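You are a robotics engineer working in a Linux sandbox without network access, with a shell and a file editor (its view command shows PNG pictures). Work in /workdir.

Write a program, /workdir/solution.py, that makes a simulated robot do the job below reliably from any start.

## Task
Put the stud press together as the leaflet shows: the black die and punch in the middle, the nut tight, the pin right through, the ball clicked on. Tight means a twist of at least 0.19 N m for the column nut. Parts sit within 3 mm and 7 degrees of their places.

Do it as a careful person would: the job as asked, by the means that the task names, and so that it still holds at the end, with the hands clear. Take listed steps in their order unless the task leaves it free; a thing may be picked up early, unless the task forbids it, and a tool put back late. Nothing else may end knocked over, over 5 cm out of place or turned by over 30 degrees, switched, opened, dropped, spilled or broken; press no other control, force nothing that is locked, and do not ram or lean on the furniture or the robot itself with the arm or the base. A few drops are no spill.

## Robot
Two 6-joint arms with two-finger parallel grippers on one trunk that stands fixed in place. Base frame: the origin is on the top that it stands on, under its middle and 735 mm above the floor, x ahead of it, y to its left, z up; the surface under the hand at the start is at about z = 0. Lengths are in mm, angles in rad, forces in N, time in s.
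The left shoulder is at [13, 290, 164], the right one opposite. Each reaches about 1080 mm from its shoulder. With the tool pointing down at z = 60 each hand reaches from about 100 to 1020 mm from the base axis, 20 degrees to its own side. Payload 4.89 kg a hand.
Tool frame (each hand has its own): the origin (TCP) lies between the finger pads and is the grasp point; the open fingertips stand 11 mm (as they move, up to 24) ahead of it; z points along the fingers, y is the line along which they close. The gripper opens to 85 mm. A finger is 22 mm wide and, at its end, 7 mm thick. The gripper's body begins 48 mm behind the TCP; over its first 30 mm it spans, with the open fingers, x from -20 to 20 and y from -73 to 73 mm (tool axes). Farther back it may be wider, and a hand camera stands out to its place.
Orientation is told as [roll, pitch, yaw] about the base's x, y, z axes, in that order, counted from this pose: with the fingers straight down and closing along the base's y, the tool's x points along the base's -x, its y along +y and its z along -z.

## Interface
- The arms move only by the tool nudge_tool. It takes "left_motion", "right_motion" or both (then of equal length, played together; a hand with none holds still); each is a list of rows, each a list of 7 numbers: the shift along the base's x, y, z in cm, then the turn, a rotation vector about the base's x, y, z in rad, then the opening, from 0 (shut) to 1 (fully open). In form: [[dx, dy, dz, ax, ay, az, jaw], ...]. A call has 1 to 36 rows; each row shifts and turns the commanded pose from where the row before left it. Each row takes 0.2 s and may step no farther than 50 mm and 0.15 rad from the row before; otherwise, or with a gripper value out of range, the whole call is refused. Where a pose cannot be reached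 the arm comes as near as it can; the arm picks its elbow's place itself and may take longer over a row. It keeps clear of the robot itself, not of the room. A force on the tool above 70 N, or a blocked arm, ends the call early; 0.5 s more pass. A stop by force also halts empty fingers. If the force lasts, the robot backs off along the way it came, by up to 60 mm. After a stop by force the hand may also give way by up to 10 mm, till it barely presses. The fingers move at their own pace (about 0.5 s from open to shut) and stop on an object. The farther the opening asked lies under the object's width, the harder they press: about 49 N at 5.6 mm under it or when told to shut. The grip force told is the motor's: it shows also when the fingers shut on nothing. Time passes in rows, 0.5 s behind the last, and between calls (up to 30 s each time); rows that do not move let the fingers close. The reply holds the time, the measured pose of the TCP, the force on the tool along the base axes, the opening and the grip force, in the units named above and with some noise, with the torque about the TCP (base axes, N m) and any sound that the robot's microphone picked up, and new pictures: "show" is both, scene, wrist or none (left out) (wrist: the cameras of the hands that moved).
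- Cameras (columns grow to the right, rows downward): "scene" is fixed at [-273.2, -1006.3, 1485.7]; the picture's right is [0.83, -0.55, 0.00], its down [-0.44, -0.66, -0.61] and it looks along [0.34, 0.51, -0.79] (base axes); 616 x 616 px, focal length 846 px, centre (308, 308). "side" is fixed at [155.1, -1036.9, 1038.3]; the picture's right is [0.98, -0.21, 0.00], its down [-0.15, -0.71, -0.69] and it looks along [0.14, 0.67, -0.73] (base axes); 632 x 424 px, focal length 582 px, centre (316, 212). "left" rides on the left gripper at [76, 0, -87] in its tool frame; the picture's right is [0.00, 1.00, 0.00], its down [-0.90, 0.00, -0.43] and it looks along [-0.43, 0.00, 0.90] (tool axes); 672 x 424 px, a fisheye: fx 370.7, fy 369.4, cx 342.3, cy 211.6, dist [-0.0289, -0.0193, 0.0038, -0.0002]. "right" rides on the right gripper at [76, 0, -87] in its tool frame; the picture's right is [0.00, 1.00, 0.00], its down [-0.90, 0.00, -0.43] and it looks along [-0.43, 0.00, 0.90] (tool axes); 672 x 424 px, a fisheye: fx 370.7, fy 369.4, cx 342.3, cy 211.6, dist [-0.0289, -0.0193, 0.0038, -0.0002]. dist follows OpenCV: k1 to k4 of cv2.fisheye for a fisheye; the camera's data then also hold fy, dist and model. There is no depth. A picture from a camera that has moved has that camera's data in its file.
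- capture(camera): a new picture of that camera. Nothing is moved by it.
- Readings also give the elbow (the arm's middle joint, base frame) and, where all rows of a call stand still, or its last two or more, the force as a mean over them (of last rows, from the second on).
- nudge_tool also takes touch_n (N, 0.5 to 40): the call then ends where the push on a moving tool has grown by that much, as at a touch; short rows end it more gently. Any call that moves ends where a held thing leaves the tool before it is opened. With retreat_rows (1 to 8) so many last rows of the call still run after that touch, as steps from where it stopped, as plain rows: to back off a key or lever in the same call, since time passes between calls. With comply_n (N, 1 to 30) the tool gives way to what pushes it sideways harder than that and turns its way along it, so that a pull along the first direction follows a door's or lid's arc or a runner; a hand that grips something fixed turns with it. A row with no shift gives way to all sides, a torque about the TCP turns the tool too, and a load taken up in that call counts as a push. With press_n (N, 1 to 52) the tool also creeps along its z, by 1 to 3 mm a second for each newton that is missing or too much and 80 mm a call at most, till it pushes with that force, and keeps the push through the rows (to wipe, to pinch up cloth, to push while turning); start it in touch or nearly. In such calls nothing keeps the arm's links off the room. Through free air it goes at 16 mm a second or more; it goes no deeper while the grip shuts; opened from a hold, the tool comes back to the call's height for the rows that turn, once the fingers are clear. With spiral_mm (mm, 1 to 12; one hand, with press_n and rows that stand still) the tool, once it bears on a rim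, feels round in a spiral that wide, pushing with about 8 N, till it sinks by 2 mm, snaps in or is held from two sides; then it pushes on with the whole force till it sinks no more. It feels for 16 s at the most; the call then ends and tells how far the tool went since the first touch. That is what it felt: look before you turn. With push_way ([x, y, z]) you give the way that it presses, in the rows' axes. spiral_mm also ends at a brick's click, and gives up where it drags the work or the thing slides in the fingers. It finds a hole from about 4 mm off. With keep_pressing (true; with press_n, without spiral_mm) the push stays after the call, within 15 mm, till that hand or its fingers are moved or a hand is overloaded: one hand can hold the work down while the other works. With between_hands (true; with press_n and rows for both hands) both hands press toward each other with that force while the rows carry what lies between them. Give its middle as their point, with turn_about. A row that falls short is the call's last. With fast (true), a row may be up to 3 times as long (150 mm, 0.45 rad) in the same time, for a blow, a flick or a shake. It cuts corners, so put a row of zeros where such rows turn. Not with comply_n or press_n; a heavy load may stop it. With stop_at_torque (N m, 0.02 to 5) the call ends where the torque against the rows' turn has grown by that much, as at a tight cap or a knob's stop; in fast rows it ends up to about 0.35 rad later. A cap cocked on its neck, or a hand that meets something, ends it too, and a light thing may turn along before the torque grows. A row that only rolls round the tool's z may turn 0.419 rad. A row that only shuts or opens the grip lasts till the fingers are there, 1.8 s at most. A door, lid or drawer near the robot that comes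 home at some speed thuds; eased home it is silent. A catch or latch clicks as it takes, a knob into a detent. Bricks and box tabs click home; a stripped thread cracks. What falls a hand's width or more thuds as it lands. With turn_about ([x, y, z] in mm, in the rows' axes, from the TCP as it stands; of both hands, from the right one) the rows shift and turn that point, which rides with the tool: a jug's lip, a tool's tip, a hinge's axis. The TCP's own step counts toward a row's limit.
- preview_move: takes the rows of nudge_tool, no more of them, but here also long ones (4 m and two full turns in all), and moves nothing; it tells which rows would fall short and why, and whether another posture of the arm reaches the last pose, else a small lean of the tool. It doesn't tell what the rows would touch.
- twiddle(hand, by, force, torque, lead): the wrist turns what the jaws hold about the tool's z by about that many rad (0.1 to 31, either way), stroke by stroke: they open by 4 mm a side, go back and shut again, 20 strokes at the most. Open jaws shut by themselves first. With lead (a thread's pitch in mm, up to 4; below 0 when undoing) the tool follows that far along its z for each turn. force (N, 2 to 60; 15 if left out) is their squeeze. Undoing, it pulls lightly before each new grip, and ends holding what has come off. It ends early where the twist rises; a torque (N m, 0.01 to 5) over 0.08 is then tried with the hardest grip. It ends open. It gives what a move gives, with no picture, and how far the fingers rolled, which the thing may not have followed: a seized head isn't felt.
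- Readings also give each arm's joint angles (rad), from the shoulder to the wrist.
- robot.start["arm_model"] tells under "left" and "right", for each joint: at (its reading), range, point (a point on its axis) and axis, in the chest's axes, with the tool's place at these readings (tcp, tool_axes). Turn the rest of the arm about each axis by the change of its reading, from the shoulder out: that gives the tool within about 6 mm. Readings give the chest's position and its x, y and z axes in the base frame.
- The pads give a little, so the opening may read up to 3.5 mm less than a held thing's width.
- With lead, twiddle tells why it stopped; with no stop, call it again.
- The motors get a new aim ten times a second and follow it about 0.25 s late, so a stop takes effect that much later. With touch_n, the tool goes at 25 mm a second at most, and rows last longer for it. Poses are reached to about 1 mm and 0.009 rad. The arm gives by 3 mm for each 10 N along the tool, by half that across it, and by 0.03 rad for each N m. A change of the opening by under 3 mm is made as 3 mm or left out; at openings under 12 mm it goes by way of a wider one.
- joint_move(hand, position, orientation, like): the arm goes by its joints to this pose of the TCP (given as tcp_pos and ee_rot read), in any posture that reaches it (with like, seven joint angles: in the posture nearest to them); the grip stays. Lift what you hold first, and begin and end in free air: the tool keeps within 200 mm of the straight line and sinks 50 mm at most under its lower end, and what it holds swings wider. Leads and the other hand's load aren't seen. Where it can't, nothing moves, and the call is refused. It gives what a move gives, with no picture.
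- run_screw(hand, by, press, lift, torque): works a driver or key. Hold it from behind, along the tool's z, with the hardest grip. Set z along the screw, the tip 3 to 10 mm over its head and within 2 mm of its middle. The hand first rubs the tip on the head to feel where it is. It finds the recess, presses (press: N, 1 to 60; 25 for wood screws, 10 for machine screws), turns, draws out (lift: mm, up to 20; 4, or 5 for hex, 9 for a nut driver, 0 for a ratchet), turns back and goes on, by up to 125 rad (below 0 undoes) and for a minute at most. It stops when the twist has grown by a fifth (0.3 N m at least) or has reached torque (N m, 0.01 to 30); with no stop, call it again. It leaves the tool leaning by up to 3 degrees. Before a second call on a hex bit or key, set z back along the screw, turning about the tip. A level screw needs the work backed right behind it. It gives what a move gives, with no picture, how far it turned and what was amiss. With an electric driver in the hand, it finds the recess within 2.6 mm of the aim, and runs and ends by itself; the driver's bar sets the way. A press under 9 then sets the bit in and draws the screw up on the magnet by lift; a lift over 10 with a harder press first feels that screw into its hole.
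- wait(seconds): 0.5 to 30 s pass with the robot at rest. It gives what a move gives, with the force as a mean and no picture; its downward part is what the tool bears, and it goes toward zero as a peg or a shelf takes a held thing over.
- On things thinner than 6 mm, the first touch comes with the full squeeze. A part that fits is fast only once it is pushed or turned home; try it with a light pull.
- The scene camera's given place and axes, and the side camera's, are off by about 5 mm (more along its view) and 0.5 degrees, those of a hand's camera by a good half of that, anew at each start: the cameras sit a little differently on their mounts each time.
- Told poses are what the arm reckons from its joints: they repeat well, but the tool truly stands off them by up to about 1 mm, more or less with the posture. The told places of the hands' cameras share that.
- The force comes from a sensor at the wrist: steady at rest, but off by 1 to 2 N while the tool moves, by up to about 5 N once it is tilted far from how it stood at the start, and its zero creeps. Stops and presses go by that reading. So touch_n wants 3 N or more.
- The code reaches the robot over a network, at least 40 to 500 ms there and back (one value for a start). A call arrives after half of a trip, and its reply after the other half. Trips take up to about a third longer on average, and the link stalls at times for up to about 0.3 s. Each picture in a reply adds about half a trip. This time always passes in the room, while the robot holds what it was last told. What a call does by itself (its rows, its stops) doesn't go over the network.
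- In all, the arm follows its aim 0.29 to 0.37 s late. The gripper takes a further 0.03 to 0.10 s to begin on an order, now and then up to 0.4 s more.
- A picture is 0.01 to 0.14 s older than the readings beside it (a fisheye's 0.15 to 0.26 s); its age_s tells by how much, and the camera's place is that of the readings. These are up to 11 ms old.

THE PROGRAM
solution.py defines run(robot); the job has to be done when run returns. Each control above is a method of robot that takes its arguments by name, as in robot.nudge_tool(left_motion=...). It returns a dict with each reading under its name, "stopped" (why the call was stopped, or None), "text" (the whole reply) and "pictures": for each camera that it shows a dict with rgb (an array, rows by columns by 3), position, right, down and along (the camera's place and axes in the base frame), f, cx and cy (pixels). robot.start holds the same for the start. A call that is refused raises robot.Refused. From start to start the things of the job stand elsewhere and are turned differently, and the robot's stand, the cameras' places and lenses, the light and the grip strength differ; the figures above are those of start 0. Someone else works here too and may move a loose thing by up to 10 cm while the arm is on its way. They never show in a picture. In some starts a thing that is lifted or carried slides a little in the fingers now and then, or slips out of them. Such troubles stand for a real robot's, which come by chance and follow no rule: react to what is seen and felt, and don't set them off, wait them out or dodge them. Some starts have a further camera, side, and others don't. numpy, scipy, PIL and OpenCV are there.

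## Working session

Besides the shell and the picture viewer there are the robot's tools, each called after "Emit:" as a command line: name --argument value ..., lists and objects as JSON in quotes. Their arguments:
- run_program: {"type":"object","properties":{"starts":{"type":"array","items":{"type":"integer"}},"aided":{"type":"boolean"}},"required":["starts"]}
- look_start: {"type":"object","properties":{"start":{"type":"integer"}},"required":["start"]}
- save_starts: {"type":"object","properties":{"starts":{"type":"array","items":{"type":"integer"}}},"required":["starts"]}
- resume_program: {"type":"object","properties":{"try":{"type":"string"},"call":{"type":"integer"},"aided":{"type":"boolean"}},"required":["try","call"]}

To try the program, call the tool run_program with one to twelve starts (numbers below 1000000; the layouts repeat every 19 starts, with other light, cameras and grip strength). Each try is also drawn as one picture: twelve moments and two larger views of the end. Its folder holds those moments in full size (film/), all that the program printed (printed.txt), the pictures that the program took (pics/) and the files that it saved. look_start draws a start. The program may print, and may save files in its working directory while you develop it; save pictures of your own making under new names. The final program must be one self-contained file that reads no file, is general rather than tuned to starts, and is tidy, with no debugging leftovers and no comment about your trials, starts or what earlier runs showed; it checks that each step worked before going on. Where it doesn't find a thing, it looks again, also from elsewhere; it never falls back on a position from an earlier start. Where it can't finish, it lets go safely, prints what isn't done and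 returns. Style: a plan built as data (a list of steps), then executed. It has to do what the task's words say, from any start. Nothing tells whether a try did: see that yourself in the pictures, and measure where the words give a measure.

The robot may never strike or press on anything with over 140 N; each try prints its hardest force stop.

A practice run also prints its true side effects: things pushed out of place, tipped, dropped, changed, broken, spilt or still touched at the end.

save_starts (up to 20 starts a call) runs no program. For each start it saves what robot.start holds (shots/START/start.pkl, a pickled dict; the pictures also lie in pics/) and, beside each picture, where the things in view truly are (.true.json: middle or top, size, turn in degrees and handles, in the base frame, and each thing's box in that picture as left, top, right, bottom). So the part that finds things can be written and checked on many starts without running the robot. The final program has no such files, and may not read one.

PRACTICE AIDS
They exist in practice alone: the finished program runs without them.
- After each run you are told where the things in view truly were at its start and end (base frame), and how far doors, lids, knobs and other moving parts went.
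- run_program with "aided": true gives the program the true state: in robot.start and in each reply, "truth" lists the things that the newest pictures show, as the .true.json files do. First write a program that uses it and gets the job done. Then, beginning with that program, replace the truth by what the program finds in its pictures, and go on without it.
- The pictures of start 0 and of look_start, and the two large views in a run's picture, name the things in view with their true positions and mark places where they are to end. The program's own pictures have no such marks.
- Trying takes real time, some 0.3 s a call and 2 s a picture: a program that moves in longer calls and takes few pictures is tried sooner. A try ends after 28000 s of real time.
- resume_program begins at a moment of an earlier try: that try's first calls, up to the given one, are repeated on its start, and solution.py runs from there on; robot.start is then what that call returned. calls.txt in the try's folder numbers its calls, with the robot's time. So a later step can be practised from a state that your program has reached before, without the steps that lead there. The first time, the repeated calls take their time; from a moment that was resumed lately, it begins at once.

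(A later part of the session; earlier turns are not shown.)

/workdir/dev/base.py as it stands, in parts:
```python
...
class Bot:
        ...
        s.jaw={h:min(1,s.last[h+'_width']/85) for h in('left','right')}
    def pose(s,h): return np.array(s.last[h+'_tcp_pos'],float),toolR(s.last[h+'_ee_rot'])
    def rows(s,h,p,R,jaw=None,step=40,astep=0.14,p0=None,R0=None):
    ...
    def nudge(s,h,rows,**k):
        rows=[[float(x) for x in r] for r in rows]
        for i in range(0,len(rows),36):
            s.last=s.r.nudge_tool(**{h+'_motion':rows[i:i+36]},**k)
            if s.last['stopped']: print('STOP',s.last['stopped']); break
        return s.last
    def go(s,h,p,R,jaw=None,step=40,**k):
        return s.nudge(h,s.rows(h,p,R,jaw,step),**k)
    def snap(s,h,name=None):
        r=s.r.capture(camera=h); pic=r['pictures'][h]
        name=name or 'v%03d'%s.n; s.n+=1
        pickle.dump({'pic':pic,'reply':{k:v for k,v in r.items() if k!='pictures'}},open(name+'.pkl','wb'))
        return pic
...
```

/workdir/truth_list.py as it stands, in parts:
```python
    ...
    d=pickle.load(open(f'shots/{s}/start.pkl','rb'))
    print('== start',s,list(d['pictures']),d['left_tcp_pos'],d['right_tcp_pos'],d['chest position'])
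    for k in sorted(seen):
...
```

View /workdir/tmp/a.png

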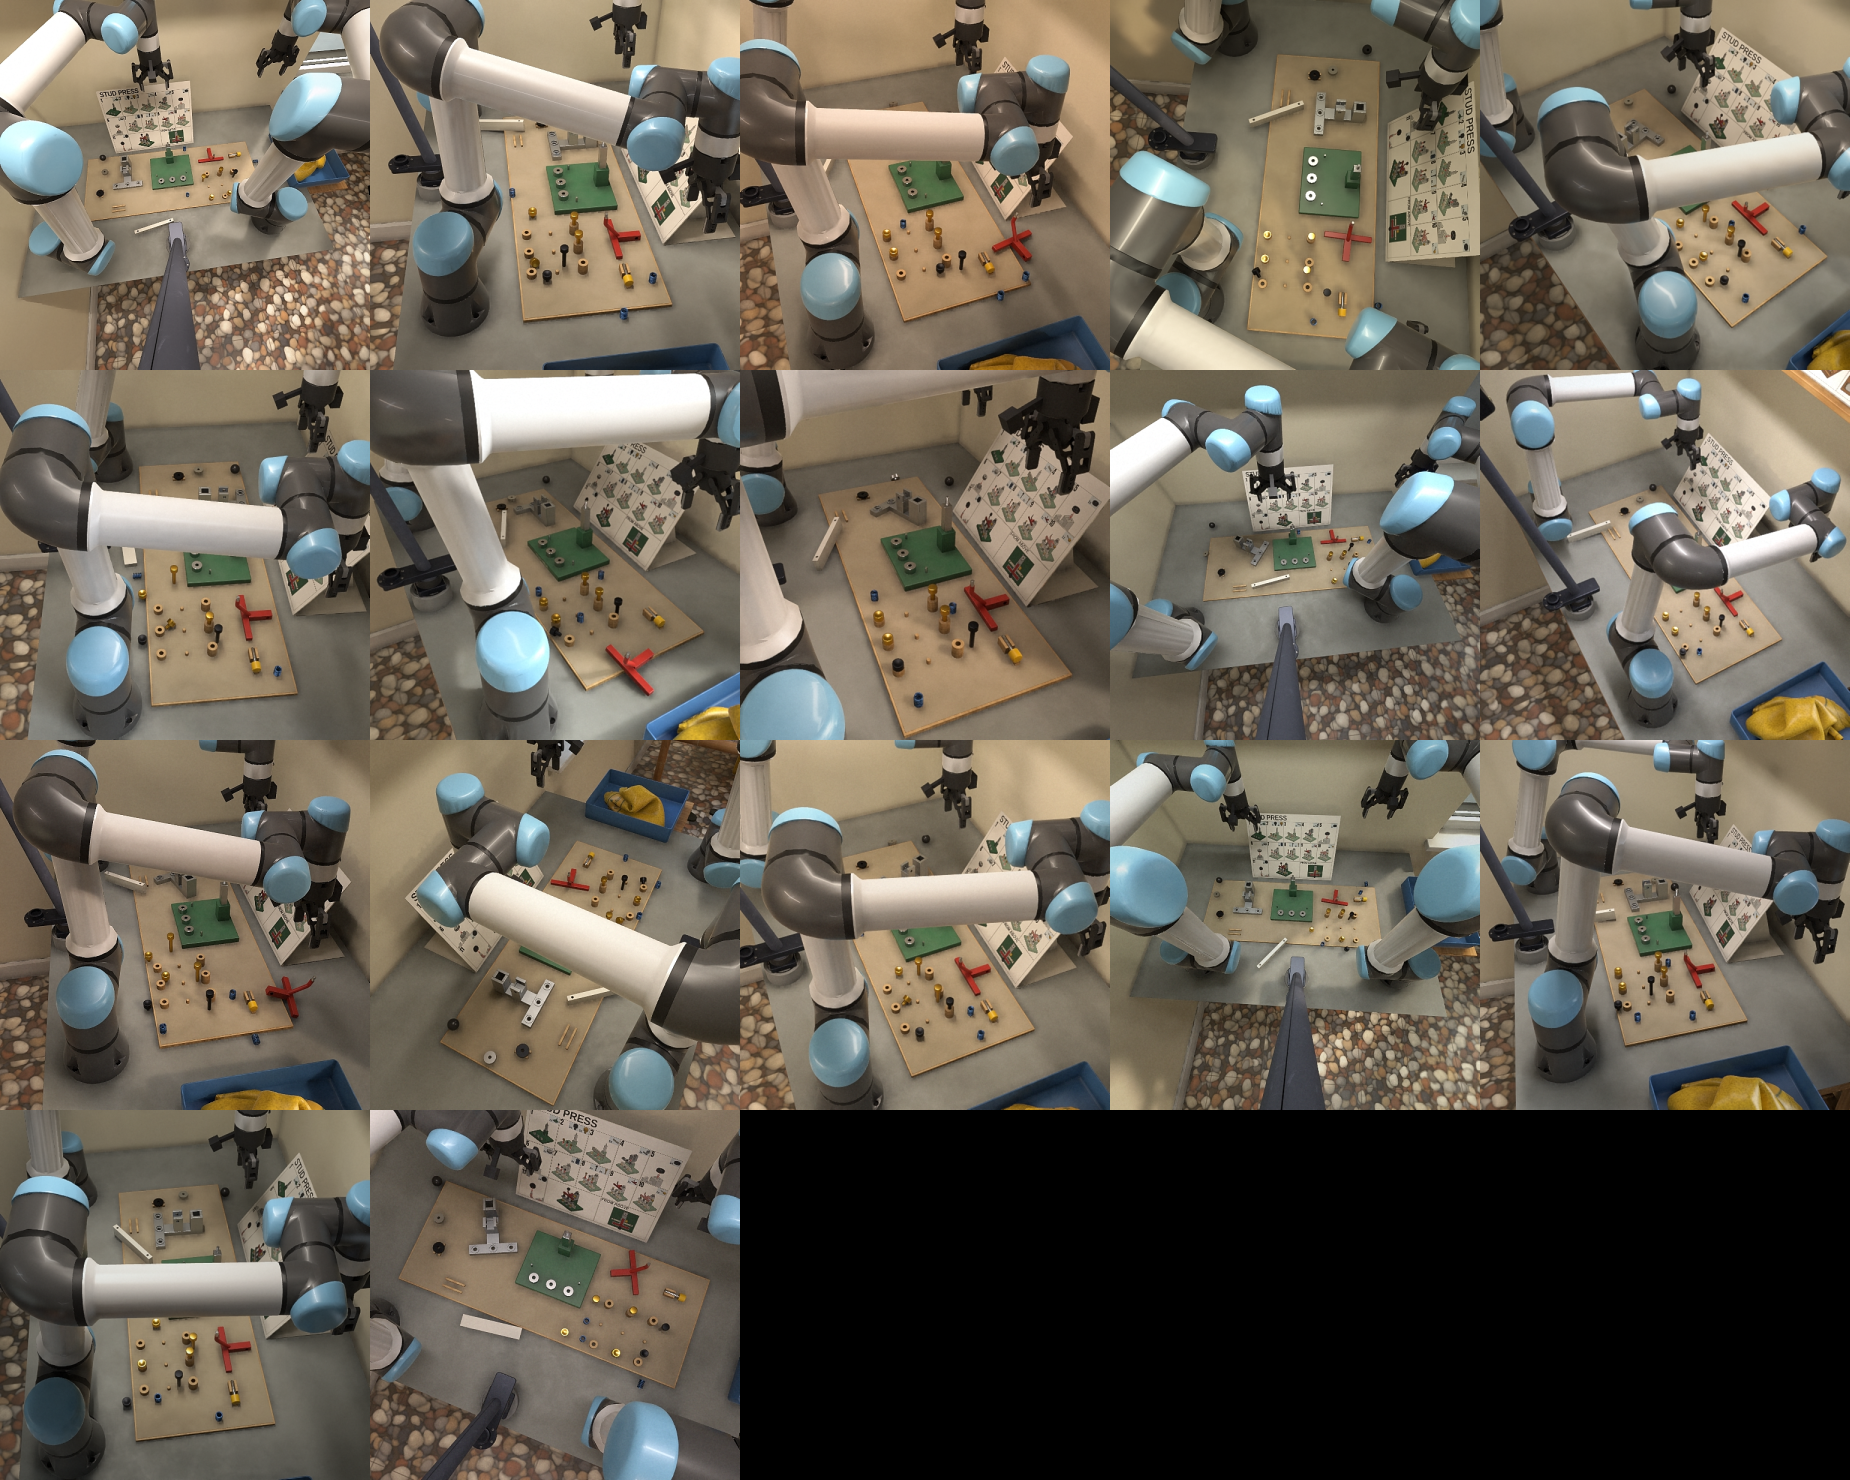

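```bash
mkdir -p /workdir/src && cd /workdir && cat > src/a_geometry.py <<'E'
"""Assembles the stud press.  Lengths are in mm, angles in rad, forces in N; poses are 4 x 4 matrices."""
import itertools
import math
from dataclasses import dataclass, field

import cv2
import numpy as np
from scipy import ndimage
from scipy.spatial.transform import Rotation

# ---------------------------------------------------------------- geometry

X, Y, Z = np.eye(3)
DOWN = np.diag([-1.0, 1.0, -1.0])
HANDS = ("left", "right")


def norm(v):
    return np.linalg.norm(v, axis=-1)


def unit(v):
    v = np.asarray(v, float)
    return v / np.maximum(norm(v), 1e-12)[..., None]


def turn(rotvec):
    return cv2.Rodrigues(np.asarray(rotvec, float))[0]


def rotvec_of(rotation):
    return Rotation.from_matrix(rotation).as_rotvec()


def angle_between(a, b):
    return math.acos(float(np.clip(unit(a) @ unit(b), -1, 1)))


def turn_onto(a, b):
    """The shortest turn that takes direction a to direction b."""
    axis = np.cross(a, b)
    if norm(axis) < 1e-9:
        axis = np.cross(a, X if abs(unit(a)[0]) < 0.9 else Y)
    return turn(unit(axis) * angle_between(a, b))


def pose(position=(0, 0, 0), rotation=np.eye(3)):
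    matrix = np.eye(4)
    matrix[:3, :3], matrix[:3, 3] = rotation, position
    return matrix


def inverse(matrix):
    return pose(-matrix[:3, :3].T @ matrix[:3, 3], matrix[:3, :3].T)


def apply(matrix, points):
    return np.asarray(points, float) @ matrix[:3, :3].T + matrix[:3, 3]


def shifted(matrix, shift):
    return pose(matrix[:3, 3] + shift, matrix[:3, :3])


def turned(matrix, rotation, about):
    return pose(about + rotation @ (matrix[:3, 3] - about), rotation @ matrix[:3, :3])


def heading(direction):
    return math.atan2(direction[1], direction[0])


def circle(count):
    angles = (np.arange(count) + 0.5) * 2 * np.pi / count
    return np.stack([np.cos(angles), np.sin(angles), 0 * angles], axis=1)


@dataclass
class Solid:
    """A box, a rod (along its own z) or a ball; `half` holds its half sizes."""
    form: str
    frame: np.ndarray
    half: np.ndarray
    paint: str

    def entry(self, origins, directions, shrink=0.0):
        """How far each ray runs until it is inside; infinite where it misses."""
        start = (origins - self.frame[:3, 3]) @ self.frame[:3, :3]
        way = directions @ self.frame[:3, :3]
        half = self.half - shrink
        curved = {"box": 0, "rod": 2, "ball": 3}[self.form]
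        near, far = np.zeros(len(way)), np.full(len(way), np.inf)
        for k in range(curved, 3):
            rate = 1 / np.where(np.abs(way[:, k]) < 1e-9, 1e-9, way[:, k])
            one, two = (-half[k] - start[..., k]) * rate, (half[k] - start[..., k]) * rate
            near, far = np.maximum(near, np.minimum(one, two)), np.minimum(far, np.maximum(one, two))
        if curved:
            a = (way[:, :curved] ** 2).sum(-1) + 1e-12
            b = (way[:, :curved] * start[..., :curved]).sum(-1)
            square = b * b - a * ((start[..., :curved] ** 2).sum(-1) - half[0] ** 2)
            root = np.sqrt(np.maximum(square, 0))
            near, far = np.maximum(near, (-b - root) / a), np.minimum(far, (root - b) / a)
        return np.where(near < far, near, np.inf)

    def distance(self, points):
        local = (points - self.frame[:3, 3]) @ self.frame[:3, :3]
        if self.form == "ball":
            return norm(local) - self.half[0]
        if self.form == "rod":
            local = np.stack([norm(local[..., :2]), local[..., 2]], axis=-1)
        over = np.abs(local) - self.half[-local.shape[-1]:]
        return norm(np.maximum(over, 0)) + np.minimum(over.max(-1), 0)


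def box(x, y, z, paint=""):
    low, high = np.sort(np.array([x, y, z], float)).T
    return Solid("box", pose((low + high) / 2), (high - low) / 2, paint)


def rod(start, end, radius, paint=""):
    start, end = np.array(start, float), np.array(end, float)
    return Solid("rod", pose((start + end) / 2, turn_onto(Z, end - start)),
                 np.array([radius, radius, norm(end - start) / 2]), paint)


def post(z, radius, paint="", at=(0, 0)):
    return rod((*at, z[0]), (*at, z[1]), radius, paint)


def ball(centre, radius, paint=""):
    return Solid("ball", pose(centre), np.full(3, float(radius)), paint)


class Shape:
    """A rigid body made of solids.  `rims` are (centre, normal, radius) of the holes in its faces."""

    def __init__(self, solids, rims=(), spacing=2.5):
        self.solids, self.spacing = solids, spacing
        edges = [self._rim(np.array(centre, float), turn_onto(Z, normal), radius) for centre, normal, radius in rims]
        for solid in solids:
            edges += self._edges(solid)
        points, tangents = (np.concatenate([edge[k] for edge in edges] + [np.zeros((0, 3))]) for k in (0, 1))
        self.sharp = points, tangents
        corners = np.concatenate([apply(s.frame, s.half * list(itertools.product((-1, 1), repeat=3))) for s in solids])
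        self.centre = (corners.min(0) + corners.max(0)) / 2
        self.radius = norm(corners - self.centre).max()

    def _along(self, half):
        count = max(2, round(2 * half / self.spacing))
        return ((np.arange(count) + 0.5) * 2 / count - 1) * half

    def _rim(self, centre, rotation, radius):
        ring = circle(max(12, round(2 * np.pi * radius / self.spacing)))
        return centre + radius * ring @ rotation.T, np.cross(Z, ring) @ rotation.T

    def _edges(self, solid):
        rotation, half = solid.frame[:3, :3], solid.half
        if solid.form == "rod":
            return [self._rim(apply(solid.frame, Z * end), rotation, half[0]) for end in (-half[2], half[2])]
        edges = []
        for k, u, v in itertools.product(range(3 if solid.form == "box" else 0), (-1, 1), (-1, 1)):
            along = self._along(half[k])[:, None]
            local = np.roll([0, u, v], k) * half + along * np.eye(3)[k]
            edges.append((apply(solid.frame, local), np.tile(rotation[:, k], (len(along), 1))))
        return edges

    def outline(self, eye):
        """Points and tangents of all edges, with the contours of round solids as seen from `eye`."""
        edges = [self.sharp]
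        for solid in self.solids:
            centre, axis, radius = solid.frame[:3, 3], solid.frame[:3, 2], solid.half[0]
            sight = eye - centre
            if solid.form == "rod":
                sight = sight - axis * (sight @ axis)
            if solid.form == "box" or norm(sight) < 1.2 * radius:
                continue
            sine = radius / norm(sight)
            centre, radius = centre + unit(sight) * radius * sine, radius * math.sqrt(1 - sine * sine)
            if solid.form == "ball":
                edges.append(self._rim(centre, turn_onto(Z, sight), radius))
                continue
            line = centre + self._along(solid.half[2])[:, None] * axis
            aside = radius * np.cross(axis, unit(sight))
            edges += [(line + sign * aside, np.tile(axis, (len(line), 1))) for sign in (-1, 1)]
        return tuple(np.concatenate([edge[k] for edge in edges]) for k in (0, 1))

    def entries(self, origins, directions, shrink=0.0):
        return np.array([solid.entry(origins, directions, shrink) for solid in self.solids])

    def distance(self, points):
        return np.min([solid.distance(points) for solid in self.solids], axis=0)
E
cat > dev/vlib.py <<'E'
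import sys,pickle
sys.path.insert(0,'/workdir/src')
from a_geometry import *
from scipy.optimize import least_squares
class V:
    def __init__(s,pic,hand=None):
        s.rgb=pic['rgb']; s.hand=hand
        Rm=np.array([pic['right'],pic['down'],pic['along']]).T
        u,_,vt=np.linalg.svd(Rm); s.told=pose(pic['position'],u@vt)
        s.f=np.array([pic['f'],pic['fy']]); s.c=np.array([pic['cx'],pic['cy']]); s.k=np.array(pic['dist'])
        s.T=s.told.copy()
        im=np.log(s.rgb.astype(np.float32)+25); im=cv2.GaussianBlur(im,(0,0),0.7)
        gx=cv2.Scharr(im,cv2.CV_32F,1,0)/32; gy=cv2.Scharr(im,cv2.CV_32F,0,1)/32
        s.J=np.dstack([(gx*gx).sum(2),(gx*gy).sum(2),(gy*gy).sum(2)])
    def project(s,P,T=None,fs=1.):
        T=s.T if T is None else T
        q=(P-T[:3,3])@T[:3,:3]; r=np.maximum(norm(q[...,:2]),1e-9); th=np.arctan2(r,q[...,2]); t2=th*th
        d=th*(1+t2*(s.k[0]+t2*(s.k[1]+t2*(s.k[2]+t2*s.k[3]))))
        return q[...,:2]*(d/r)[...,None]*s.f*fs+s.c
    def ray(s,uv):
        m=(np.array(uv,float)-s.c)/s.f; d=np.maximum(norm(m),1e-9); th=d.copy()
        for _ in range(8):
            t2=th*th; th=d/(1+t2*(s.k[0]+t2*(s.k[1]+t2*(s.k[2]+t2*s.k[3]))))
        q=np.concatenate([m/d[...,None]*np.sin(th)[...,None],np.cos(th)[...,None]],-1)
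        return q@s.T[:3,:3].T
    def peaks(s,uv,n,reach):
        t=np.arange(-reach-0.5,reach+0.51,0.25)
        m=(uv[:,None]+t[None,:,None]*n[:,None]).astype(np.float32)
        J=cv2.remap(s.J,m[...,0],m[...,1],cv2.INTER_CUBIC)
        nx,ny=n[:,:1],n[:,1:]
        g=np.sqrt(np.maximum((J[...,0]-J[...,2])*(nx*nx-ny*ny)+4*J[...,1]*nx*ny,0))
        g=ndimage.gaussian_filter1d(g,1.5,axis=1,mode='nearest')
        pk=(g[:,1:-1]>=g[:,:-2])&(g[:,1:-1]>g[:,2:])
        sc=pk*np.sqrt(g[:,1:-1])*np.exp(-0.5*(t[1:-1]/(0.6*reach))**2)
        i=sc.argmax(1)+1; a=np.arange(len(uv))
        l,c,r=g[a,i-1],g[a,i],g[a,i+1]
        off=t[i]+0.25*np.clip(0.5*(l-r)/np.minimum(l-2*c+r,-1e-9),-.5,.5)
        return off,np.where(sc.max(1)>0,c,0)
def load(d,name):
    p=pickle.load(open(f'{d}/{name}.pkl','rb')); r=p['reply']
    h=min(HANDS,key=lambda h:norm(np.array(r[h+'_tcp_pos'])-p['pic']['position']))
    v=V(p['pic'],h); v.name=name; v.reply=r; return v
def tri(obs):
    A=np.zeros((3,3)); b=np.zeros(3)
    for v,uv in obs:
        d=v.ray(uv); M=np.eye(3)-np.outer(d,d); A+=M; b+=M@v.T[:3,3]
    return np.linalg.solve(A,b)
def onz(v,uv,z):
    d=v.ray(uv); return v.T[:3,3]+d*(z-v.T[2,3])/d[2]
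def visible(shape,T,v,others=()):
    eye=apply(inverse(T),v.T[:3,3]); P,t=shape.outline(eye)
    ok=~np.isfinite(shape.entries(P,unit(eye-P),0.25).min(0))
    W=apply(T,P)
    for sh,To in others:
        Pi=apply(inverse(To),W); e=apply(inverse(To),v.T[:3,3])
        ok&=~np.isfinite(sh.entries(Pi,unit(e-Pi),0.25).min(0))
    uv=v.project(W); ok&=(uv[:,0]>4)&(uv[:,0]<667)&(uv[:,1]>4)&(uv[:,1]<419)
    ok&=~((uv[:,1]>255)&(np.abs(np.abs(uv[:,0]-345)-200)<95))
    d=v.project(apply(T,P+0.1*t))-uv; ok&=norm(d)>0.03
    d=unit(d)
    return ok,uv,np.stack([-d[:,1],d[:,0]],1),eye
def overlay(v,items,size=420,margin=14,centre=None):
    pts=[]
    for sh,T in items:
        ok,uv,n,_=visible(sh,T,v,[i for i in items if i[0] is not sh]); pts.append(uv[ok])
    uv=np.concatenate(pts)
    if not len(uv): return np.zeros((size,size,3),np.uint8)
    c=(uv.min(0)+uv.max(0))/2; half=(uv.max(0)-uv.min(0)).max()/2+margin; sc=size/2/half
    M=np.array([[-sc,0,size/2+sc*c[0]],[0,-sc,size/2+sc*c[1]]])
    im=(255*(v.rgb[...,::-1]/255.)**0.7).astype(np.uint8)
    im=cv2.warpAffine(im,M,(size,size),flags=cv2.INTER_CUBIC)
    for p in uv@M[:,:2].T+M[:,2]: cv2.circle(im,(int(p[0]*16),int(p[1]*16)),14,(255,0,255),-1,cv2.LINE_AA,4)
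    cv2.putText(im,getattr(v,'name',''),(3,12),0,0.45,(0,255,255),1)
    return im
def sheet(ims,cols,out):
    h=max(i.shape[0] for i in ims); w=max(i.shape[1] for i in ims)
    M=np.zeros(((len(ims)+cols-1)//cols*h,cols*w,3),np.uint8)
    for k,i in enumerate(ims): M[k//cols*h:k//cols*h+i.shape[0],k%cols*w:k%cols*w+i.shape[1]]=i
    cv2.imwrite(out,M)
E
cat > dev/t1.py <<'E'
from vlib import *
np.set_printoptions(precision=1,suppress=True)
D='/workdir/runs/004_start1'
vs={n:load(D,n) for n in 'Lover Rover base0 base1 base2 base3 base4 head0 head1 head2 head3 lever0 lever1 lever2 pin0 pin1 pin2 punch dies dies0 washer nutball fence'.split()}
org={'base0':(0,424,1,0,0),'base1':(672,424,1,0,0),'base2':(0,848,1,0,0),'base3':(672,848,1,0,0),
'head0':(0,0,1.6,130,100),'head1':(688,0,1.6,130,60),'head2':(0,512,1.6,130,60),'head3':(688,512,1.6,130,60),'base4':(0,1024,1.6,130,60),'fence':(688,1024,1.6,130,100),
'lever0':(0,0,2,190,130),'lever1':(580,0,2,190,130),'lever2':(1160,0,2,190,130),'pin0':(0,440,2,190,150),'pin1':(580,440,2,190,150),'pin2':(1160,440,2,190,150)}
def px(n,x,y):
    o=org[n]; return vs[n],(671-((x-o[0])/o[2]+o[3]),423-((y-o[1])/o[2]+o[4]))
def T(name,*a): 
    p=tri([px(*x) for x in a]); print(name,p); return p
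T('seatL',('base0',290,725),('base1',952,763),('base2',409,1155),('base3',937,1089))
T('seatM',('base0',355,725),('base1',1032,763),('base2',401,1095),('base3',1041,1087))
T('seatR',('base0',420,724),('base1',1108,760),('base2',394,1045),('base3',1139,1085))
T('pinL',('base0',265,684),('base1',928,718),('base2',363,1184),('base3',905,1031))
T('pinR',('base0',443,683),('base1',1128,718),('base2',355,1031),('base3',1161,1034))
T('cornerNL',('base0',239,751),('base1',887,804),('base2',451,1220),('base3',857,1146))
T('cornerFL',('base0',241,564),('base1',917,626),('base2',209,1221),('base3',897,918))
T('cornerNR',('base0',465,750),('base1',1168,797),('base2',416,1024),('base3',1205,1140))
T('studtop',('base0',372,517),('base1',1035,490),('base2',220,945),('base4',407,1270))
T('coltopNL',('base1',1018,527),('base2',243,983),('base4',359,1344))
T('coltopNR',('base1',1050,527),('base2',243,964),('base4',436,1344))
T('pedNL',('base1',1005,603),('base2',276,1077),('base4',330,1438),('base3',1005,897))
T('pedNR',('base1',1053,603),('base4',423,1438),('base3',1069,897))
Hh=pose((373,245,11),turn([0,0,np.radians(163)]))
def TH(name,*a): 
    p=tri([px(*x) for x in a]); print(name,apply(inverse(Hh),p))
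TH('ringA',('head0',238,68),('head2',114,932),('head3',1151,755))
TH('ringB',('head0',367,105),('head2',176,820),('head3',1168,862))
TH('ringC',('head0',493,147),('head2',228,727),('head3',1182,992))
TH('bar',('head0',542,129),('head2',218,699),('head1',1210,253))
TH('bar',('head0',527,193),('head2',270,709),('head1',1206,302))
TH('sock',('head0',337,392),('head2',453,757),('head3',884,794),('head1',1033,377))
TH('sock',('head0',191,463),('head2',558,862),('head3',792,724),('head1',850,459))
TH('sock',('head0',303,497),('head2',563,780),('head3',765,794),('head1',990,507))
TH('cheek',('head0',397,225),('head2',287,711),('head3',1060,813))
TH('cheek',('head0',243,277),('head2',344,825),('head3',970,717))
TH('cheek',('head0',271,186),('head2',250,802),('head3',1058,718))
TH('hole',('head2',290,832))if 0 else 0
TH('spine',('head0',336,358),('head2',428,851),('head3',908,905))
Hl=pose((467,-170,11))
def TL(name,*a): 
    p=tri([px(*x) for x in a]); print(name,apply(inverse(Hl),p))
TL('armend',('lever0',246,65),('lever1',831,146),('lever2',1613,243))
TL('armend',('lever0',309,65),('lever1',886,146),('lever2',1620,292))
TL('bar',('lever0',50,268),('lever1',620,302),('lever2',1409,128))
TL('bar',('lever0',50,316),('lever1',613,338),('lever2',1367,128))
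TL('top',('lever1',857,175),('lever2',1240,36))
TL('shoulder',('lever1',857,226),('lever2',1250,88))
TL('knee',('lever1',857,300),('lever2',1263,155))
TL('foot',('lever0',274,262),('lever2',1415,266))
v,uv=px('lever2',1578,310); d=v.ray(uv); print('hole',v.T[:3,3]+d*(-179-v.T[1,3])/d[1]-Hl[:3,3])
E
cd dev; python3 t1.py
```

```text
Traceback (most recent call last):
  File "/workdir/dev/t1.py", line 4, in <module>
    vs={n:load(D,n) for n in 'Lover Rover base0 base1 base2 base3 base4 head0 head1 head2 head3 lever0 lever1 lever2 pin0 pin1 pin2 punch dies dies0 washer nutball fence'.split()}
          ~~~~^^^^^
  File "/workdir/dev/vlib.py", line 41, in load
    h=min(HANDS,key=lambda h:norm(np.array(r[h+'_tcp_pos'])-p['pic']['position']))
  File "/workdir/dev/vlib.py", line 41, in <lambda>
    h=min(HANDS,key=lambda h:norm(np.array(r[h+'_tcp_pos'])-p['pic']['position']))
                                           ~^^^^^^^^^^^^^^
KeyError: 'left_tcp_pos'
```

```bash
cd /workdir/dev; python3 -c "
import pickle; print(pickle.load(open('/workdir/runs/004_start1/base0.pkl','rb'))['reply'])"
python3 - <<'E'
s=open('vlib.py').read()
s=s.replace("""    h=min(HANDS,key=lambda h:norm(np.array(r[h+'_tcp_pos'])-p['pic']['position']))
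""","""    h=p.get('hand') or ('right' if name[:3] in ('Rov','lev','pin','pun','die') else 'left')
""")
open('vlib.py','w').write(s)
s=open('base.py').read()
s=s.replace("{'pic':pic,'reply':{k:v for k,v in r.items() if k!='pictures'}}","{'pic':pic,'hand':h,'reply':{k:v for k,v in s.last.items() if k!='pictures'}}")
open('base.py','w').write(s)
E
python3 t1.py
```

```text
{'stopped': None, 'text': 'taken', 'taken': ''}
seatL [343.   92.2  41.7]
seatM [343.4  39.1  42. ]
seatR [343.  -14.1  43. ]
pinL [376.9 112.8  42.1]
pinR [376.5 -35.2  39.8]
cornerNL [314.4 139.3  25.5]
cornerFL [483.9 139.3  26.4]
cornerNR [313.6 -62.1  25. ]
studtop [458.1  38.6 174.7]
coltopNL [446.1  48.9 155.3]
coltopNR [448.4  28.8 154. ]
pedNL [436.7  57.3  90.8]
pedNR [436.6  23.1  93.5]
ringA [-59.4 -51.8  15.8]
ringB [-59.4   1.4  15.1]
ringC [-58.3  54.   16.3]
bar [-72.6  73.5  12.3]
bar [-45.3  73.7  12.4]
sock [37.6 16.6 71.3]
sock [ 73.6 -15.9  71.1]
sock [73.8 17.3 71.1]
cheek [-14.3  18.9  71.6]
cheek [ 13.5 -18.2  71. ]
cheek [-14.  -18.4  70.8]
spine [38.  18.8 11.5]
armend [49.1  9.  22.3]
armend [48.6 -8.1 22.5]
bar [-8.1 64.9 16.6]
bar [-21.6  63.8  18.1]
top [-40.1   1.1  95.2]
shoulder [-39.7   0.9  82.5]
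knee [-40.2   1.1  62.8]
foot [-4.6  0.7 24.7]
hole [37.  -9.  17.2]
```

```bash
cd /workdir/dev; cat > models0.py <<'E'
from vlib import *
D0=dict(
 b_x0=-29,b_x1=141,b_y=100,b_z=25,s_y=53,s_r=13,s_z=41,s_hr=5,p_x=33,p_y=74,p_r=2.5,p_z=40,c_x=115,pd_h=18,pd_z=92,c_h=11,c_z=154,st_r=4,st_z=175,
 h_bx=13,h_by=70,h_bz=12,h_ry=53,h_rr=11.5,h_ri=9,h_rz=15,h_hr=5,h_sy=17,h_sz=11,h_kx=59,h_kh=14,h_ky=18,h_ki=10,h_kz=71,h_kf=52,h_px=59,h_pz=60,h_pr=4.5,h_ox=115,h_oh=18,h_oi=11.5,h_oz=71,
 l_bx=7.5,l_by=66,l_bz=16,l_ax0=7,l_ax1=63,l_ay=9,l_az0=2,l_az=22,l_hx=52,l_hz=14,l_hr=4,l_fx=12,l_fz=22,l_kx=-26,l_kz=62,l_r=6,l_sz=80,l_tr=4.5,l_tz=93,
 d_r=11,d_z0=12,d_z=26,d_sr=4.5, u_r=10,u_z0=50,u_z=64,u_sr=4.5, g_r=8.5,g_z=24,g_ri=6.5,
 w_r=17,w_z=7,w_hr=4.7,n_r=15.5,n_z=15,n_hr=4,o_r=16.5,o_z=12.5,
 f_x=86,f_y=7,f_z=34,f_hx=74,f_hr=3, i_kr=10.5,i_k=18,i_r=3.7,i_l=42, k_r=12,k_hr=5,k_z=14,q_z=30)
class NS:
    def __init__(s,d): s.__dict__.update(d)
class FS(Shape):
    pass
def shapes(d,which):
    d=NS(d)
    if which=='base':
        return [box((d.b_x0,d.b_x1),(-d.b_y,d.b_y),(11,d.b_z))]+[post((d.b_z,d.s_z),d.s_r,at=(0,k*d.s_y)) for k in(-1,0,1)]+[post((d.b_z,d.p_z),d.p_r,at=(d.p_x,k*d.p_y)) for k in(-1,1)]+[box((d.c_x-d.pd_h,d.c_x+d.pd_h),(-d.pd_h,d.pd_h),(d.b_z,d.pd_z)),box((d.c_x-d.c_h,d.c_x+d.c_h),(-d.c_h,d.c_h),(d.pd_z,d.c_z)),post((d.c_z,d.st_z),d.st_r,at=(d.c_x,0))],[((0,k*d.s_y,d.s_z),Z,d.s_hr) for k in(-1,0,1)]
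    if which=='head':
        S=[box((-d.h_bx,d.h_bx),(-d.h_by,d.h_by),(0,d.h_bz)),box((d.h_bx,d.h_ox-d.h_oh),(-d.h_sy,d.h_sy),(0,d.h_sz))]
        S+=[post((d.h_bz,d.h_rz),d.h_rr,at=(0,k*d.h_ry)) for k in(-1,0,1)]
        S+=[box((d.h_kx-d.h_kh,d.h_kx+d.h_kh),(k*d.h_ki,k*d.h_ky),(d.h_sz,d.h_kz)) for k in(-1,1)]
        S+=[box((d.h_kx-d.h_kh,d.h_kx+d.h_kh),(-d.h_ki,d.h_ki),(d.h_sz,d.h_kf))]
        S+=[box((d.h_ox-d.h_oh,d.h_ox+d.h_oh),(k*d.h_oi,k*d.h_oh),(0,d.h_oz)) for k in(-1,1)]
        S+=[box((d.h_ox+k*d.h_oi,d.h_ox+k*d.h_oh),(-d.h_oi,d.h_oi),(0,d.h_oz)) for k in(-1,1)]
        return S,[((0,k*d.h_ry,d.h_rz),Z,d.h_ri) for k in(-1,0,1)]+[((d.h_px,k*y,d.h_pz),Y,d.h_pr) for k in(-1,1) for y in (d.h_ky,d.h_ki)]
    if which=='lever':
        return [box((-d.l_bx,d.l_bx),(-d.l_by,d.l_by),(0,d.l_bz)),box((d.l_ax0,d.l_ax1),(-d.l_ay,d.l_ay),(d.l_az0,d.l_az)),rod((d.l_fx,0,d.l_fz),(d.l_kx,0,d.l_kz),d.l_r),post((d.l_kz,d.l_sz),d.l_r,at=(d.l_kx,0)),post((d.l_sz,d.l_tz),d.l_tr,at=(d.l_kx,0))],[((d.l_hx,k*d.l_ay,d.l_hz),Y,d.l_hr) for k in(-1,1)]
    if which=='die': return [post((0,d.d_z0),d.d_sr),post((d.d_z0,d.d_z),d.d_r)],[]
    if which=='punch': return [post((0,d.u_z0),d.u_sr),post((d.u_z0,d.u_z),d.u_r)],[]
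    if which=='spring': return [post((0,d.g_z),d.g_r)],[((0,0,d.g_z),Z,d.g_ri)]
    if which=='washer': return [post((0,d.w_z),d.w_r)],[((0,0,d.w_z),Z,d.w_hr)]
    if which=='nut': return [post((0,d.n_z),d.n_r)],[((0,0,d.n_z),Z,d.n_hr)]
    if which=='ball': return [ball((0,0,d.o_z),d.o_r)],[]
    if which=='fence': return [box((-d.f_y,d.f_y),(-d.f_x,d.f_x),(0,d.f_z))],[((0,k*d.f_hx,d.f_z),Z,d.f_hr) for k in(-1,1)]
    if which=='pin': return [rod((0,-d.i_k,0),(0,0,0),d.i_kr),rod((0,0,0),(0,d.i_l,0),d.i_r)],[]
    if which=='dholder': return [post((0,d.k_z),d.k_r)],[((0,0,d.k_z),Z,d.k_hr)]
    if which=='pholder': return [post((0,d.q_z),d.k_r)],[((0,0,d.q_z),Z,d.k_hr)]
class Fixed(Shape):
    """shape with sample counts frozen to those of a reference"""
    def __init__(s,solids,rims,counts=None):
        s.counts=counts; s.rec=[]; s.i=0
        super().__init__(solids,rims,2.0); s.i0=s.i
    def cnt(s,n):
        if s.counts is not None: n=s.counts[s.i]
        else: s.rec.append(n)
        s.i+=1; return n
    def _along(s,half):
        if getattr(s,'i0',None) is not None: count=12
        else: count=s.cnt(max(2,round(2*half/s.spacing)))
        return ((np.arange(count)+0.5)*2/count-1)*half
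    def _rim(s,centre,rotation,radius):
        n=48 if getattr(s,'i0',None) is not None else s.cnt(max(12,round(2*np.pi*radius/s.spacing)))
        ring=circle(n); return centre+radius*ring@rotation.T,np.cross(Z,ring)@rotation.T
def bundle(views,objs,dims,free,reaches,mount=None,voff=None,sv=0.3,fixmount=False,dprior=1.5):
    """objs: list of [kind,T,dofs]; linearised robust Gauss-Newton"""
    mount=mount or {}; voff=voff or {}
    for v in views: mount.setdefault(v.hand,np.zeros(6)); voff.setdefault(v.name,np.zeros(3))
    d0=dict(dims); mk=sorted(mount)
    def setT(v): v.T=shifted(v.told@pose(mount[v.hand][:3],turn(mount[v.hand][3:])),voff[v.name])
    for reach in reaches:
        kinds={o[0] for o in objs}
        sh={k:Fixed(*shapes(dims,k)) for k in kinds}
        dsh={}
        for k in kinds:
            for f in free:
                if f[0] in PREF[k]: dsh[k,f]=Fixed(*shapes({**dims,f:dims[f]+0.01},k),sh[k].rec)
        idx={}; n=0
        for f in free: idx[f]=n; n+=1
        for i,o in enumerate(objs): idx['o',i]=n; n+=6
        for h in mk: idx['m',h]=n; n+=6
        for v in views: idx['v',v.name]=n; n+=3
        H=np.zeros((n,n)); g=np.zeros(n); res=[]
        for v in views:
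            setT(v)
            for i,(k,T,dof) in enumerate(objs):
                c=v.project(apply(T,sh[k].centre)); 
                if not(0<c[0]<672 and 0<c[1]<424) or norm(T[:3,3]-v.T[:3,3])>420: continue
                ok,uv,nn,eye=visible(sh[k],T,v,[(sh[o[0]],o[1]) for j,o in enumerate(objs) if j!=i and norm(o[1][:3,3]-T[:3,3])<200])
                if ok.sum()<5: continue
                P=sh[k].outline(eye)[0][ok]; uv=uv[ok]; nn=nn[ok]; W=apply(T,P)
                off,st=v.peaks(uv,nn,reach)
                w=np.minimum(st/0.08,1)**2/(1+(off/(0.25*reach))**2)**2
                G=np.stack([((v.project(W+0.01*e)-uv)*nn).sum(1)/0.01 for e in np.eye(3)],1)
                J=np.zeros((len(W),n))
                for f in free:
                    if (k,f) in dsh: J[:,idx[f]]=(((dsh[k,f].outline(eye)[0][ok]-P)/0.01)@T[:3,:3].T*G).sum(1)
                a=idx['o',i]; J[:,a:a+3]=G; J[:,a+3:a+6]=np.cross(W-T[:3,3],G)
                a=idx['m',v.hand]; J[:,a:a+3]=-G@v.T[:3,:3]; J[:,a+3:a+6]=-np.cross(W-v.T[:3,3],G)@v.T[:3,:3]
                a=idx['v',v.name]; J[:,a:a+3]=-G
                w=w*0.5
                H+=J.T@(J*w[:,None]); g+=J.T@(w*off); res.append((off,w))
        pr=np.zeros(n); cur=np.zeros(n)
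        for f in free: pr[idx[f]]=1/dprior**2; cur[idx[f]]=dims[f]-d0[f]
        for i,o in enumerate(objs): pr[idx['o',i]:idx['o',i]+6]=[(1e-3 if j<3 else 1) if o[2][j] else 1e12 for j in range(6)]
        for h in mk: a=idx['m',h]; pr[a:a+6]=[1e9]*6 if fixmount else [1/9]*3+[1/0.005**2]*3; cur[a:a+6]=0 if fixmount else mount[h]
        for v in views: a=idx['v',v.name]; pr[a:a+3]=1/sv**2; cur[a:a+3]=voff[v.name]
        Hi=np.linalg.inv(H+np.diag(pr)); x=Hi@(g-pr*cur)
        for f in free: dims[f]+=x[idx[f]]
        for i,o in enumerate(objs): a=idx['o',i]; o[1]=pose(o[1][:3,3]+x[a:a+3],turn(x[a+3:a+6])@o[1][:3,:3])
        for h in mk: a=idx['m',h]; mount[h]=mount[h]+x[a:a+6]
        for v in views: a=idx['v',v.name]; voff[v.name]=voff[v.name]+x[a:a+3]
    for v in views: setT(v)
    o=np.concatenate([r[0] for r in res]); w=np.concatenate([r[1] for r in res])
    print('rms',np.sqrt((w*o*o).sum()/w.sum()),'n',len(o),'w',w.sum()*2)
    return mount,voff,{f:np.sqrt(Hi[idx[f],idx[f]]) for f in free}
PREF=dict(base='bspc',head='h',lever='l',die='d',punch='u',spring='g',washer='w',nut='n',ball='o',fence='f',pin='i',dholder='k',pholder='kq')
E
cat > t2.py <<'E'
from models0 import *
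np.set_printoptions(precision=2,suppress=True,linewidth=150)
D='/workdir/runs/004_start1'
vs={n:load(D,n) for n in 'Lover Rover base0 base1 base2 base3 base4 head0 head1 head2 head3 lever0 lever1 lever2 pin0 pin1 pin2 punch dies dies0 washer nutball fence'.split()}
dims=dict(D0)
P=[1,1,0,0,0,1]; Rn=[1,1,0,0,0,0]
def at(x,y,z,yaw=0): return pose((x,y,z),turn([0,0,np.radians(yaw)]))
objs=[['base',at(343,39.5,0),P],['head',at(373,245,11,163)@at(-59.5,0,0),P],['lever',at(453,-170,11),P],
['die',at(235,-195,13),Rn],['die',at(241,-283,11),Rn],['die',at(291,-60,11),Rn],['punch',at(355,-195,11),Rn],['punch',at(375,-270,11),Rn],['punch',at(328,-97,11),Rn],
['spring',at(208,46,11),Rn],['spring',at(220,-240,11),Rn],['spring',at(505,-297,11),Rn],['washer',at(330,385,19),Rn],['nut',at(442,404,11),Rn],['ball',at(507,363,11),Rn],
['fence',at(208,159,11,-11),P],['pin',at(449.5,-306,27.5),[1,1,1,0,0,1]]]+[['dholder',at(235,-195+k*65,11),Rn] for k in(-1,0,1)]+[['pholder',at(355,-195+k*65,11),Rn] for k in(-1,0,1)]
views=list(vs.values())
m,vo,_=bundle(views,objs,dims,[],[7,6,5,4,4],sv=0.05)
print(m)
m,vo,sd=bundle(views,objs,dims,list(dims),[5,5,4,4,3,3,2.5,2,2,2],m,vo)
print(m); print(' '.join(f'{k}={dims[k]:.2f}({sd[k]:.2f})' for k in dims))
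print(' '.join(f'{k}{v}' for k,v in vo.items()))
for o in objs: print(o[0],o[1][:3,3],np.degrees(rotvec_of(o[1][:3,:3])))
pickle.dump((dims,objs,m,vo),open('fit1.pkl','wb'))
def it(*ks): return [(Shape(*shapes(dims,o[0]),spacing=2),o[1]) for i,o in enumerate(objs) if o[0] in ks or i in ks]
sheet([overlay(vs[n],it(*k),520) for n,k in [('base1',['base']),('base2',['base']),('head2',['head']),('head3',['head']),('lever2',['lever']),('punch',[6,7,20,21])]],3,'/workdir/tmp/a.png')
E
time python3 t2.py
```

```text
rms 0.6993009436846248 n 35794 w 8564.000966758984
{'left': array([0.16, 0.15, 1.79, 0.  , 0.  , 0.  ]), 'right': array([ 0.4 , -0.32, -0.41, -0.  , -0.  , -0.01])}
rms 0.2999206278157733 n 35386 w 10412.25982225894
{'left': array([-0.08,  0.12,  4.68, -0.  ,  0.  ,  0.  ]), 'right': array([ 0.08, -0.62, -0.55, -0.  ,  0.  , -0.01])}
b_x0=-28.63(0.08) b_x1=138.84(0.16) b_y=99.16(0.07) b_z=27.98(0.13) s_y=52.11(0.07) s_r=13.89(0.04) s_z=43.58(0.15) s_hr=4.54(0.10) p_x=33.07(0.10) p_y=72.24(0.13) p_r=2.76(0.07) p_z=40.02(0.52) c_x=113.09(0.11) pd_h=17.46(0.05) pd_z=90.46(0.30) c_h=9.68(0.05) c_z=153.28(0.24) st_r=3.88(0.12) st_z=174.84(0.52) h_bx=13.81(0.05) h_by=69.94(0.12) h_bz=13.58(0.17) h_ry=52.23(0.09) h_rr=11.29(0.05) h_ri=9.12(0.11) h_rz=15.13(0.18) h_hr=5.00(1.50) h_sy=17.86(0.07) h_sz=14.44(0.16) h_kx=58.46(0.08) h_kh=13.78(0.05) h_ky=18.45(0.06) h_ki=10.20(0.06) h_kz=72.32(0.14) h_kf=52.10(0.23) h_px=56.50(0.19) h_pz=60.71(0.26) h_pr=4.53(0.15) h_ox=113.16(0.09) h_oh=17.81(0.03) h_oi=10.82(0.06) h_oz=69.05(0.15) l_bx=7.17(0.04) l_by=65.17(0.14) l_bz=13.85(0.20) l_ax0=6.95(0.25) l_ax1=64.80(0.26) l_ay=8.97(0.08) l_az0=1.27(0.27) l_az=20.05(0.23) l_hx=53.08(0.61) l_hz=12.96(0.50) l_hr=4.68(0.40) l_fx=11.08(0.45) l_fz=21.14(0.53) l_kx=-25.95(0.16) l_kz=61.61(0.44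) l_r=5.59(0.09) l_sz=80.27(0.30) l_tr=4.53(0.09) l_tz=92.28(0.38) d_r=10.50(0.07) d_z0=13.12(0.38) d_z=24.96(0.28) d_sr=4.24(0.21) u_r=9.44(0.06) u_z0=51.31(0.30) u_z=62.98(0.21) u_sr=4.24(0.09) g_r=8.29(0.09) g_z=23.30(0.24) g_ri=6.50(0.13) w_r=16.67(0.06) w_z=6.03(0.25) w_hr=4.30(0.19) n_r=15.26(0.08) n_z=14.08(0.23) n_hr=3.72(0.19) o_r=15.74(0.15) o_z=12.51(0.93) f_x=85.86(0.27) f_y=7.08(0.05) f_z=33.29(0.20) f_hx=72.26(0.28) f_hr=2.98(0.19) i_kr=10.40(0.14) i_k=17.25(0.23) i_r=3.88(0.14) i_l=41.93(0.31) k_r=11.49(0.05) k_hr=4.99(0.12) k_z=13.09(0.31) q_z=29.18(0.19)
Lover[0.22 0.15 0.  ] Rover[ 0.02 -0.25  0.02] base0[ 0.5   0.06 -0.12] base1[-0.19 -0.11  0.13] base2[ 0.13  0.25 -0.06] base3[-0.12 -0.28 -0.06] base4[ 0.11 -0.05  0.08] head0[ 0.11 -0.12 -0.24] head1[-0.04  0.03  0.15] head2[-0.04  0.41 -0.27] head3[ 0.   -0.1  -0.07] lever0[ 0.25 -0.19  0.02] lever1[-0.24 -0.04 -0.16] lever2[-0.45  0.36  0.18] pin0[-0.05  0.15  0.03] pin1[-0.32  0.14 -0.21] pin2[ 0.26 -0.09  0.03] punch[-0.11 -0.05 -0.1 ] dies[-0.22 -0.   -0.13] dies0[ 0.34 -0.18  0.03] washer[-0.03  0.06 -0.23] nutball[-0.18  0.15  0.01] fence[ 0.05 -0.31  0.11]
base [344.69  39.78   0.  ] [ 0.   -0.    0.06]
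head [429.02 227.47  11.  ] [ -0.    -0.   162.76]
lever [ 451.71 -169.57   11.  ] [-0.    0.    0.11]
die [ 235.38 -194.36   13.  ] [0. 0. 0.]
die [ 242.34 -283.21   11.  ] [-0.  0. -0.]
die [290.93 -59.9   11.  ] [-0.  0. -0.]
punch [ 354.88 -195.31   11.  ] [ 0.  0. -0.]
punch [ 378.54 -268.91   11.  ] [-0.  0. -0.]
punch [327.67 -97.2   11.  ] [-0.  0.  0.]
spring [207.58  45.97  11.  ] [ 0.  0. -0.]
spring [ 220.69 -240.2    11.  ] [0. 0. 0.]
spring [ 505.46 -296.33   11.  ] [-0. -0.  0.]
washer [329.35 384.86  19.  ] [0. 0. 0.]
nut [441.99 404.07  11.  ] [ 0. -0.  0.]
ball [506.74 363.49  11.  ] [-0.  0. -0.]
fence [207.91 159.01  11.  ] [  0.     0.   -10.65]
pin [ 450.32 -305.33   25.97] [-0.   -0.    0.94]
dholder [ 235.22 -260.58   11.  ] [-0.  0.  0.]
dholder [ 234.84 -194.86   11.  ] [ 0. -0.  0.]
dholder [ 235.69 -128.18   11.  ] [-0.  0. -0.]
pholder [ 358.27 -258.98   11.  ] [-0.  0. -0.]
pholder [ 354.85 -195.21   11.  ] [ 0. -0.  0.]
pholder [ 354.82 -130.41   11.  ] [-0. -0. -0.]
real	0m13.851s
user	0m25.499s
sys	0m0.320s
```

View /workdir/tmp/a.png

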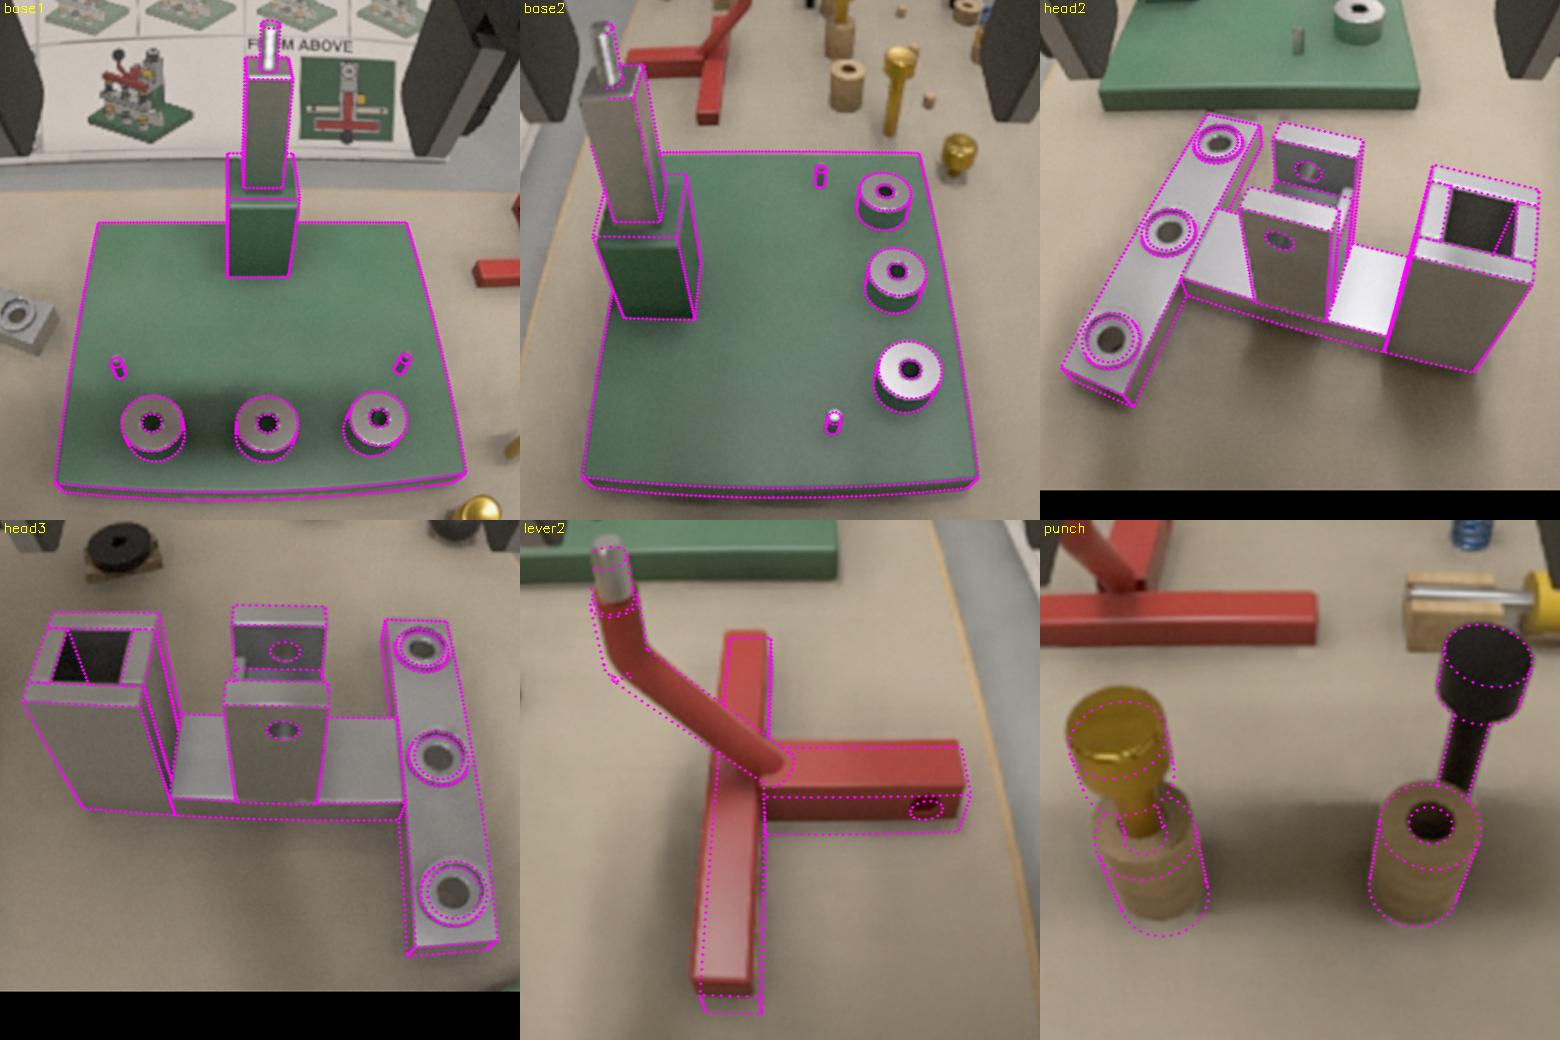

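```bash
cd /workdir; cat > solution.py <<'E'
import sys; sys.path.insert(0,'/workdir/dev')
from base import *
def run(robot):
    b=Bot(robot)
    def pr(tag,r,h='right'): print(tag,r['clock'],r[h+'_tcp_pos'],r[h+'_ee_rot'],r[h+'_wrist_force'],r[h+'_width'],r['stopped'])
    pr('start',robot.start)
    r=b.go('right',[400,-250,200],DOWN,show='right' and 'wrist'); pr('go',r)
    print(r['pictures']['right']['position'])
    for i in range(3):
        r=b.last=robot.wait(seconds=0.5); pr('wait',r)
    for i in range(3):
        r=b.nudge('right',[[0,0,0,0,0,0,1]]); pr('zero',r)
    for d in (0.02,0.02,0.02,0.02,0.02,-0.02,-0.02,-0.02,-0.05,-0.05,0.1,0.1,-0.1,-0.1,0.3,-0.3):
        r=b.nudge('right',[[d,0,0,0,0,0,1]]); pr('dx %.1f'%(d*10),r)
    for d in (0.05,0.05,-0.05,-0.05):
        r=b.nudge('right',[[0,d,0,0,0,0,1]]); pr('dy %.1f'%(d*10),r)
    for d in (0.004,0.004,-0.004,-0.004):
        r=b.nudge('right',[[0,0,0,d,0,0,1]]); pr('rx %.3f'%(d),r)
    for d in (-1,-1,-1,1,1,1):
        r=b.nudge('right',[[0,0,d,0,0,0,1]]*3); pr('dz %.1f'%(d*30),r)
    for j in (0.5,0.3,0.28,0.2,0.1,0.0,0.05,1):
        r=b.nudge('right',[[0,0,0,0,0,0,j]]); pr('jaw %.2f'%j,r)
    print(robot.preview_move(right_motion=[[-30,-5,-15,0,0,0,1]]))
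E
```

```text
(no output)
```

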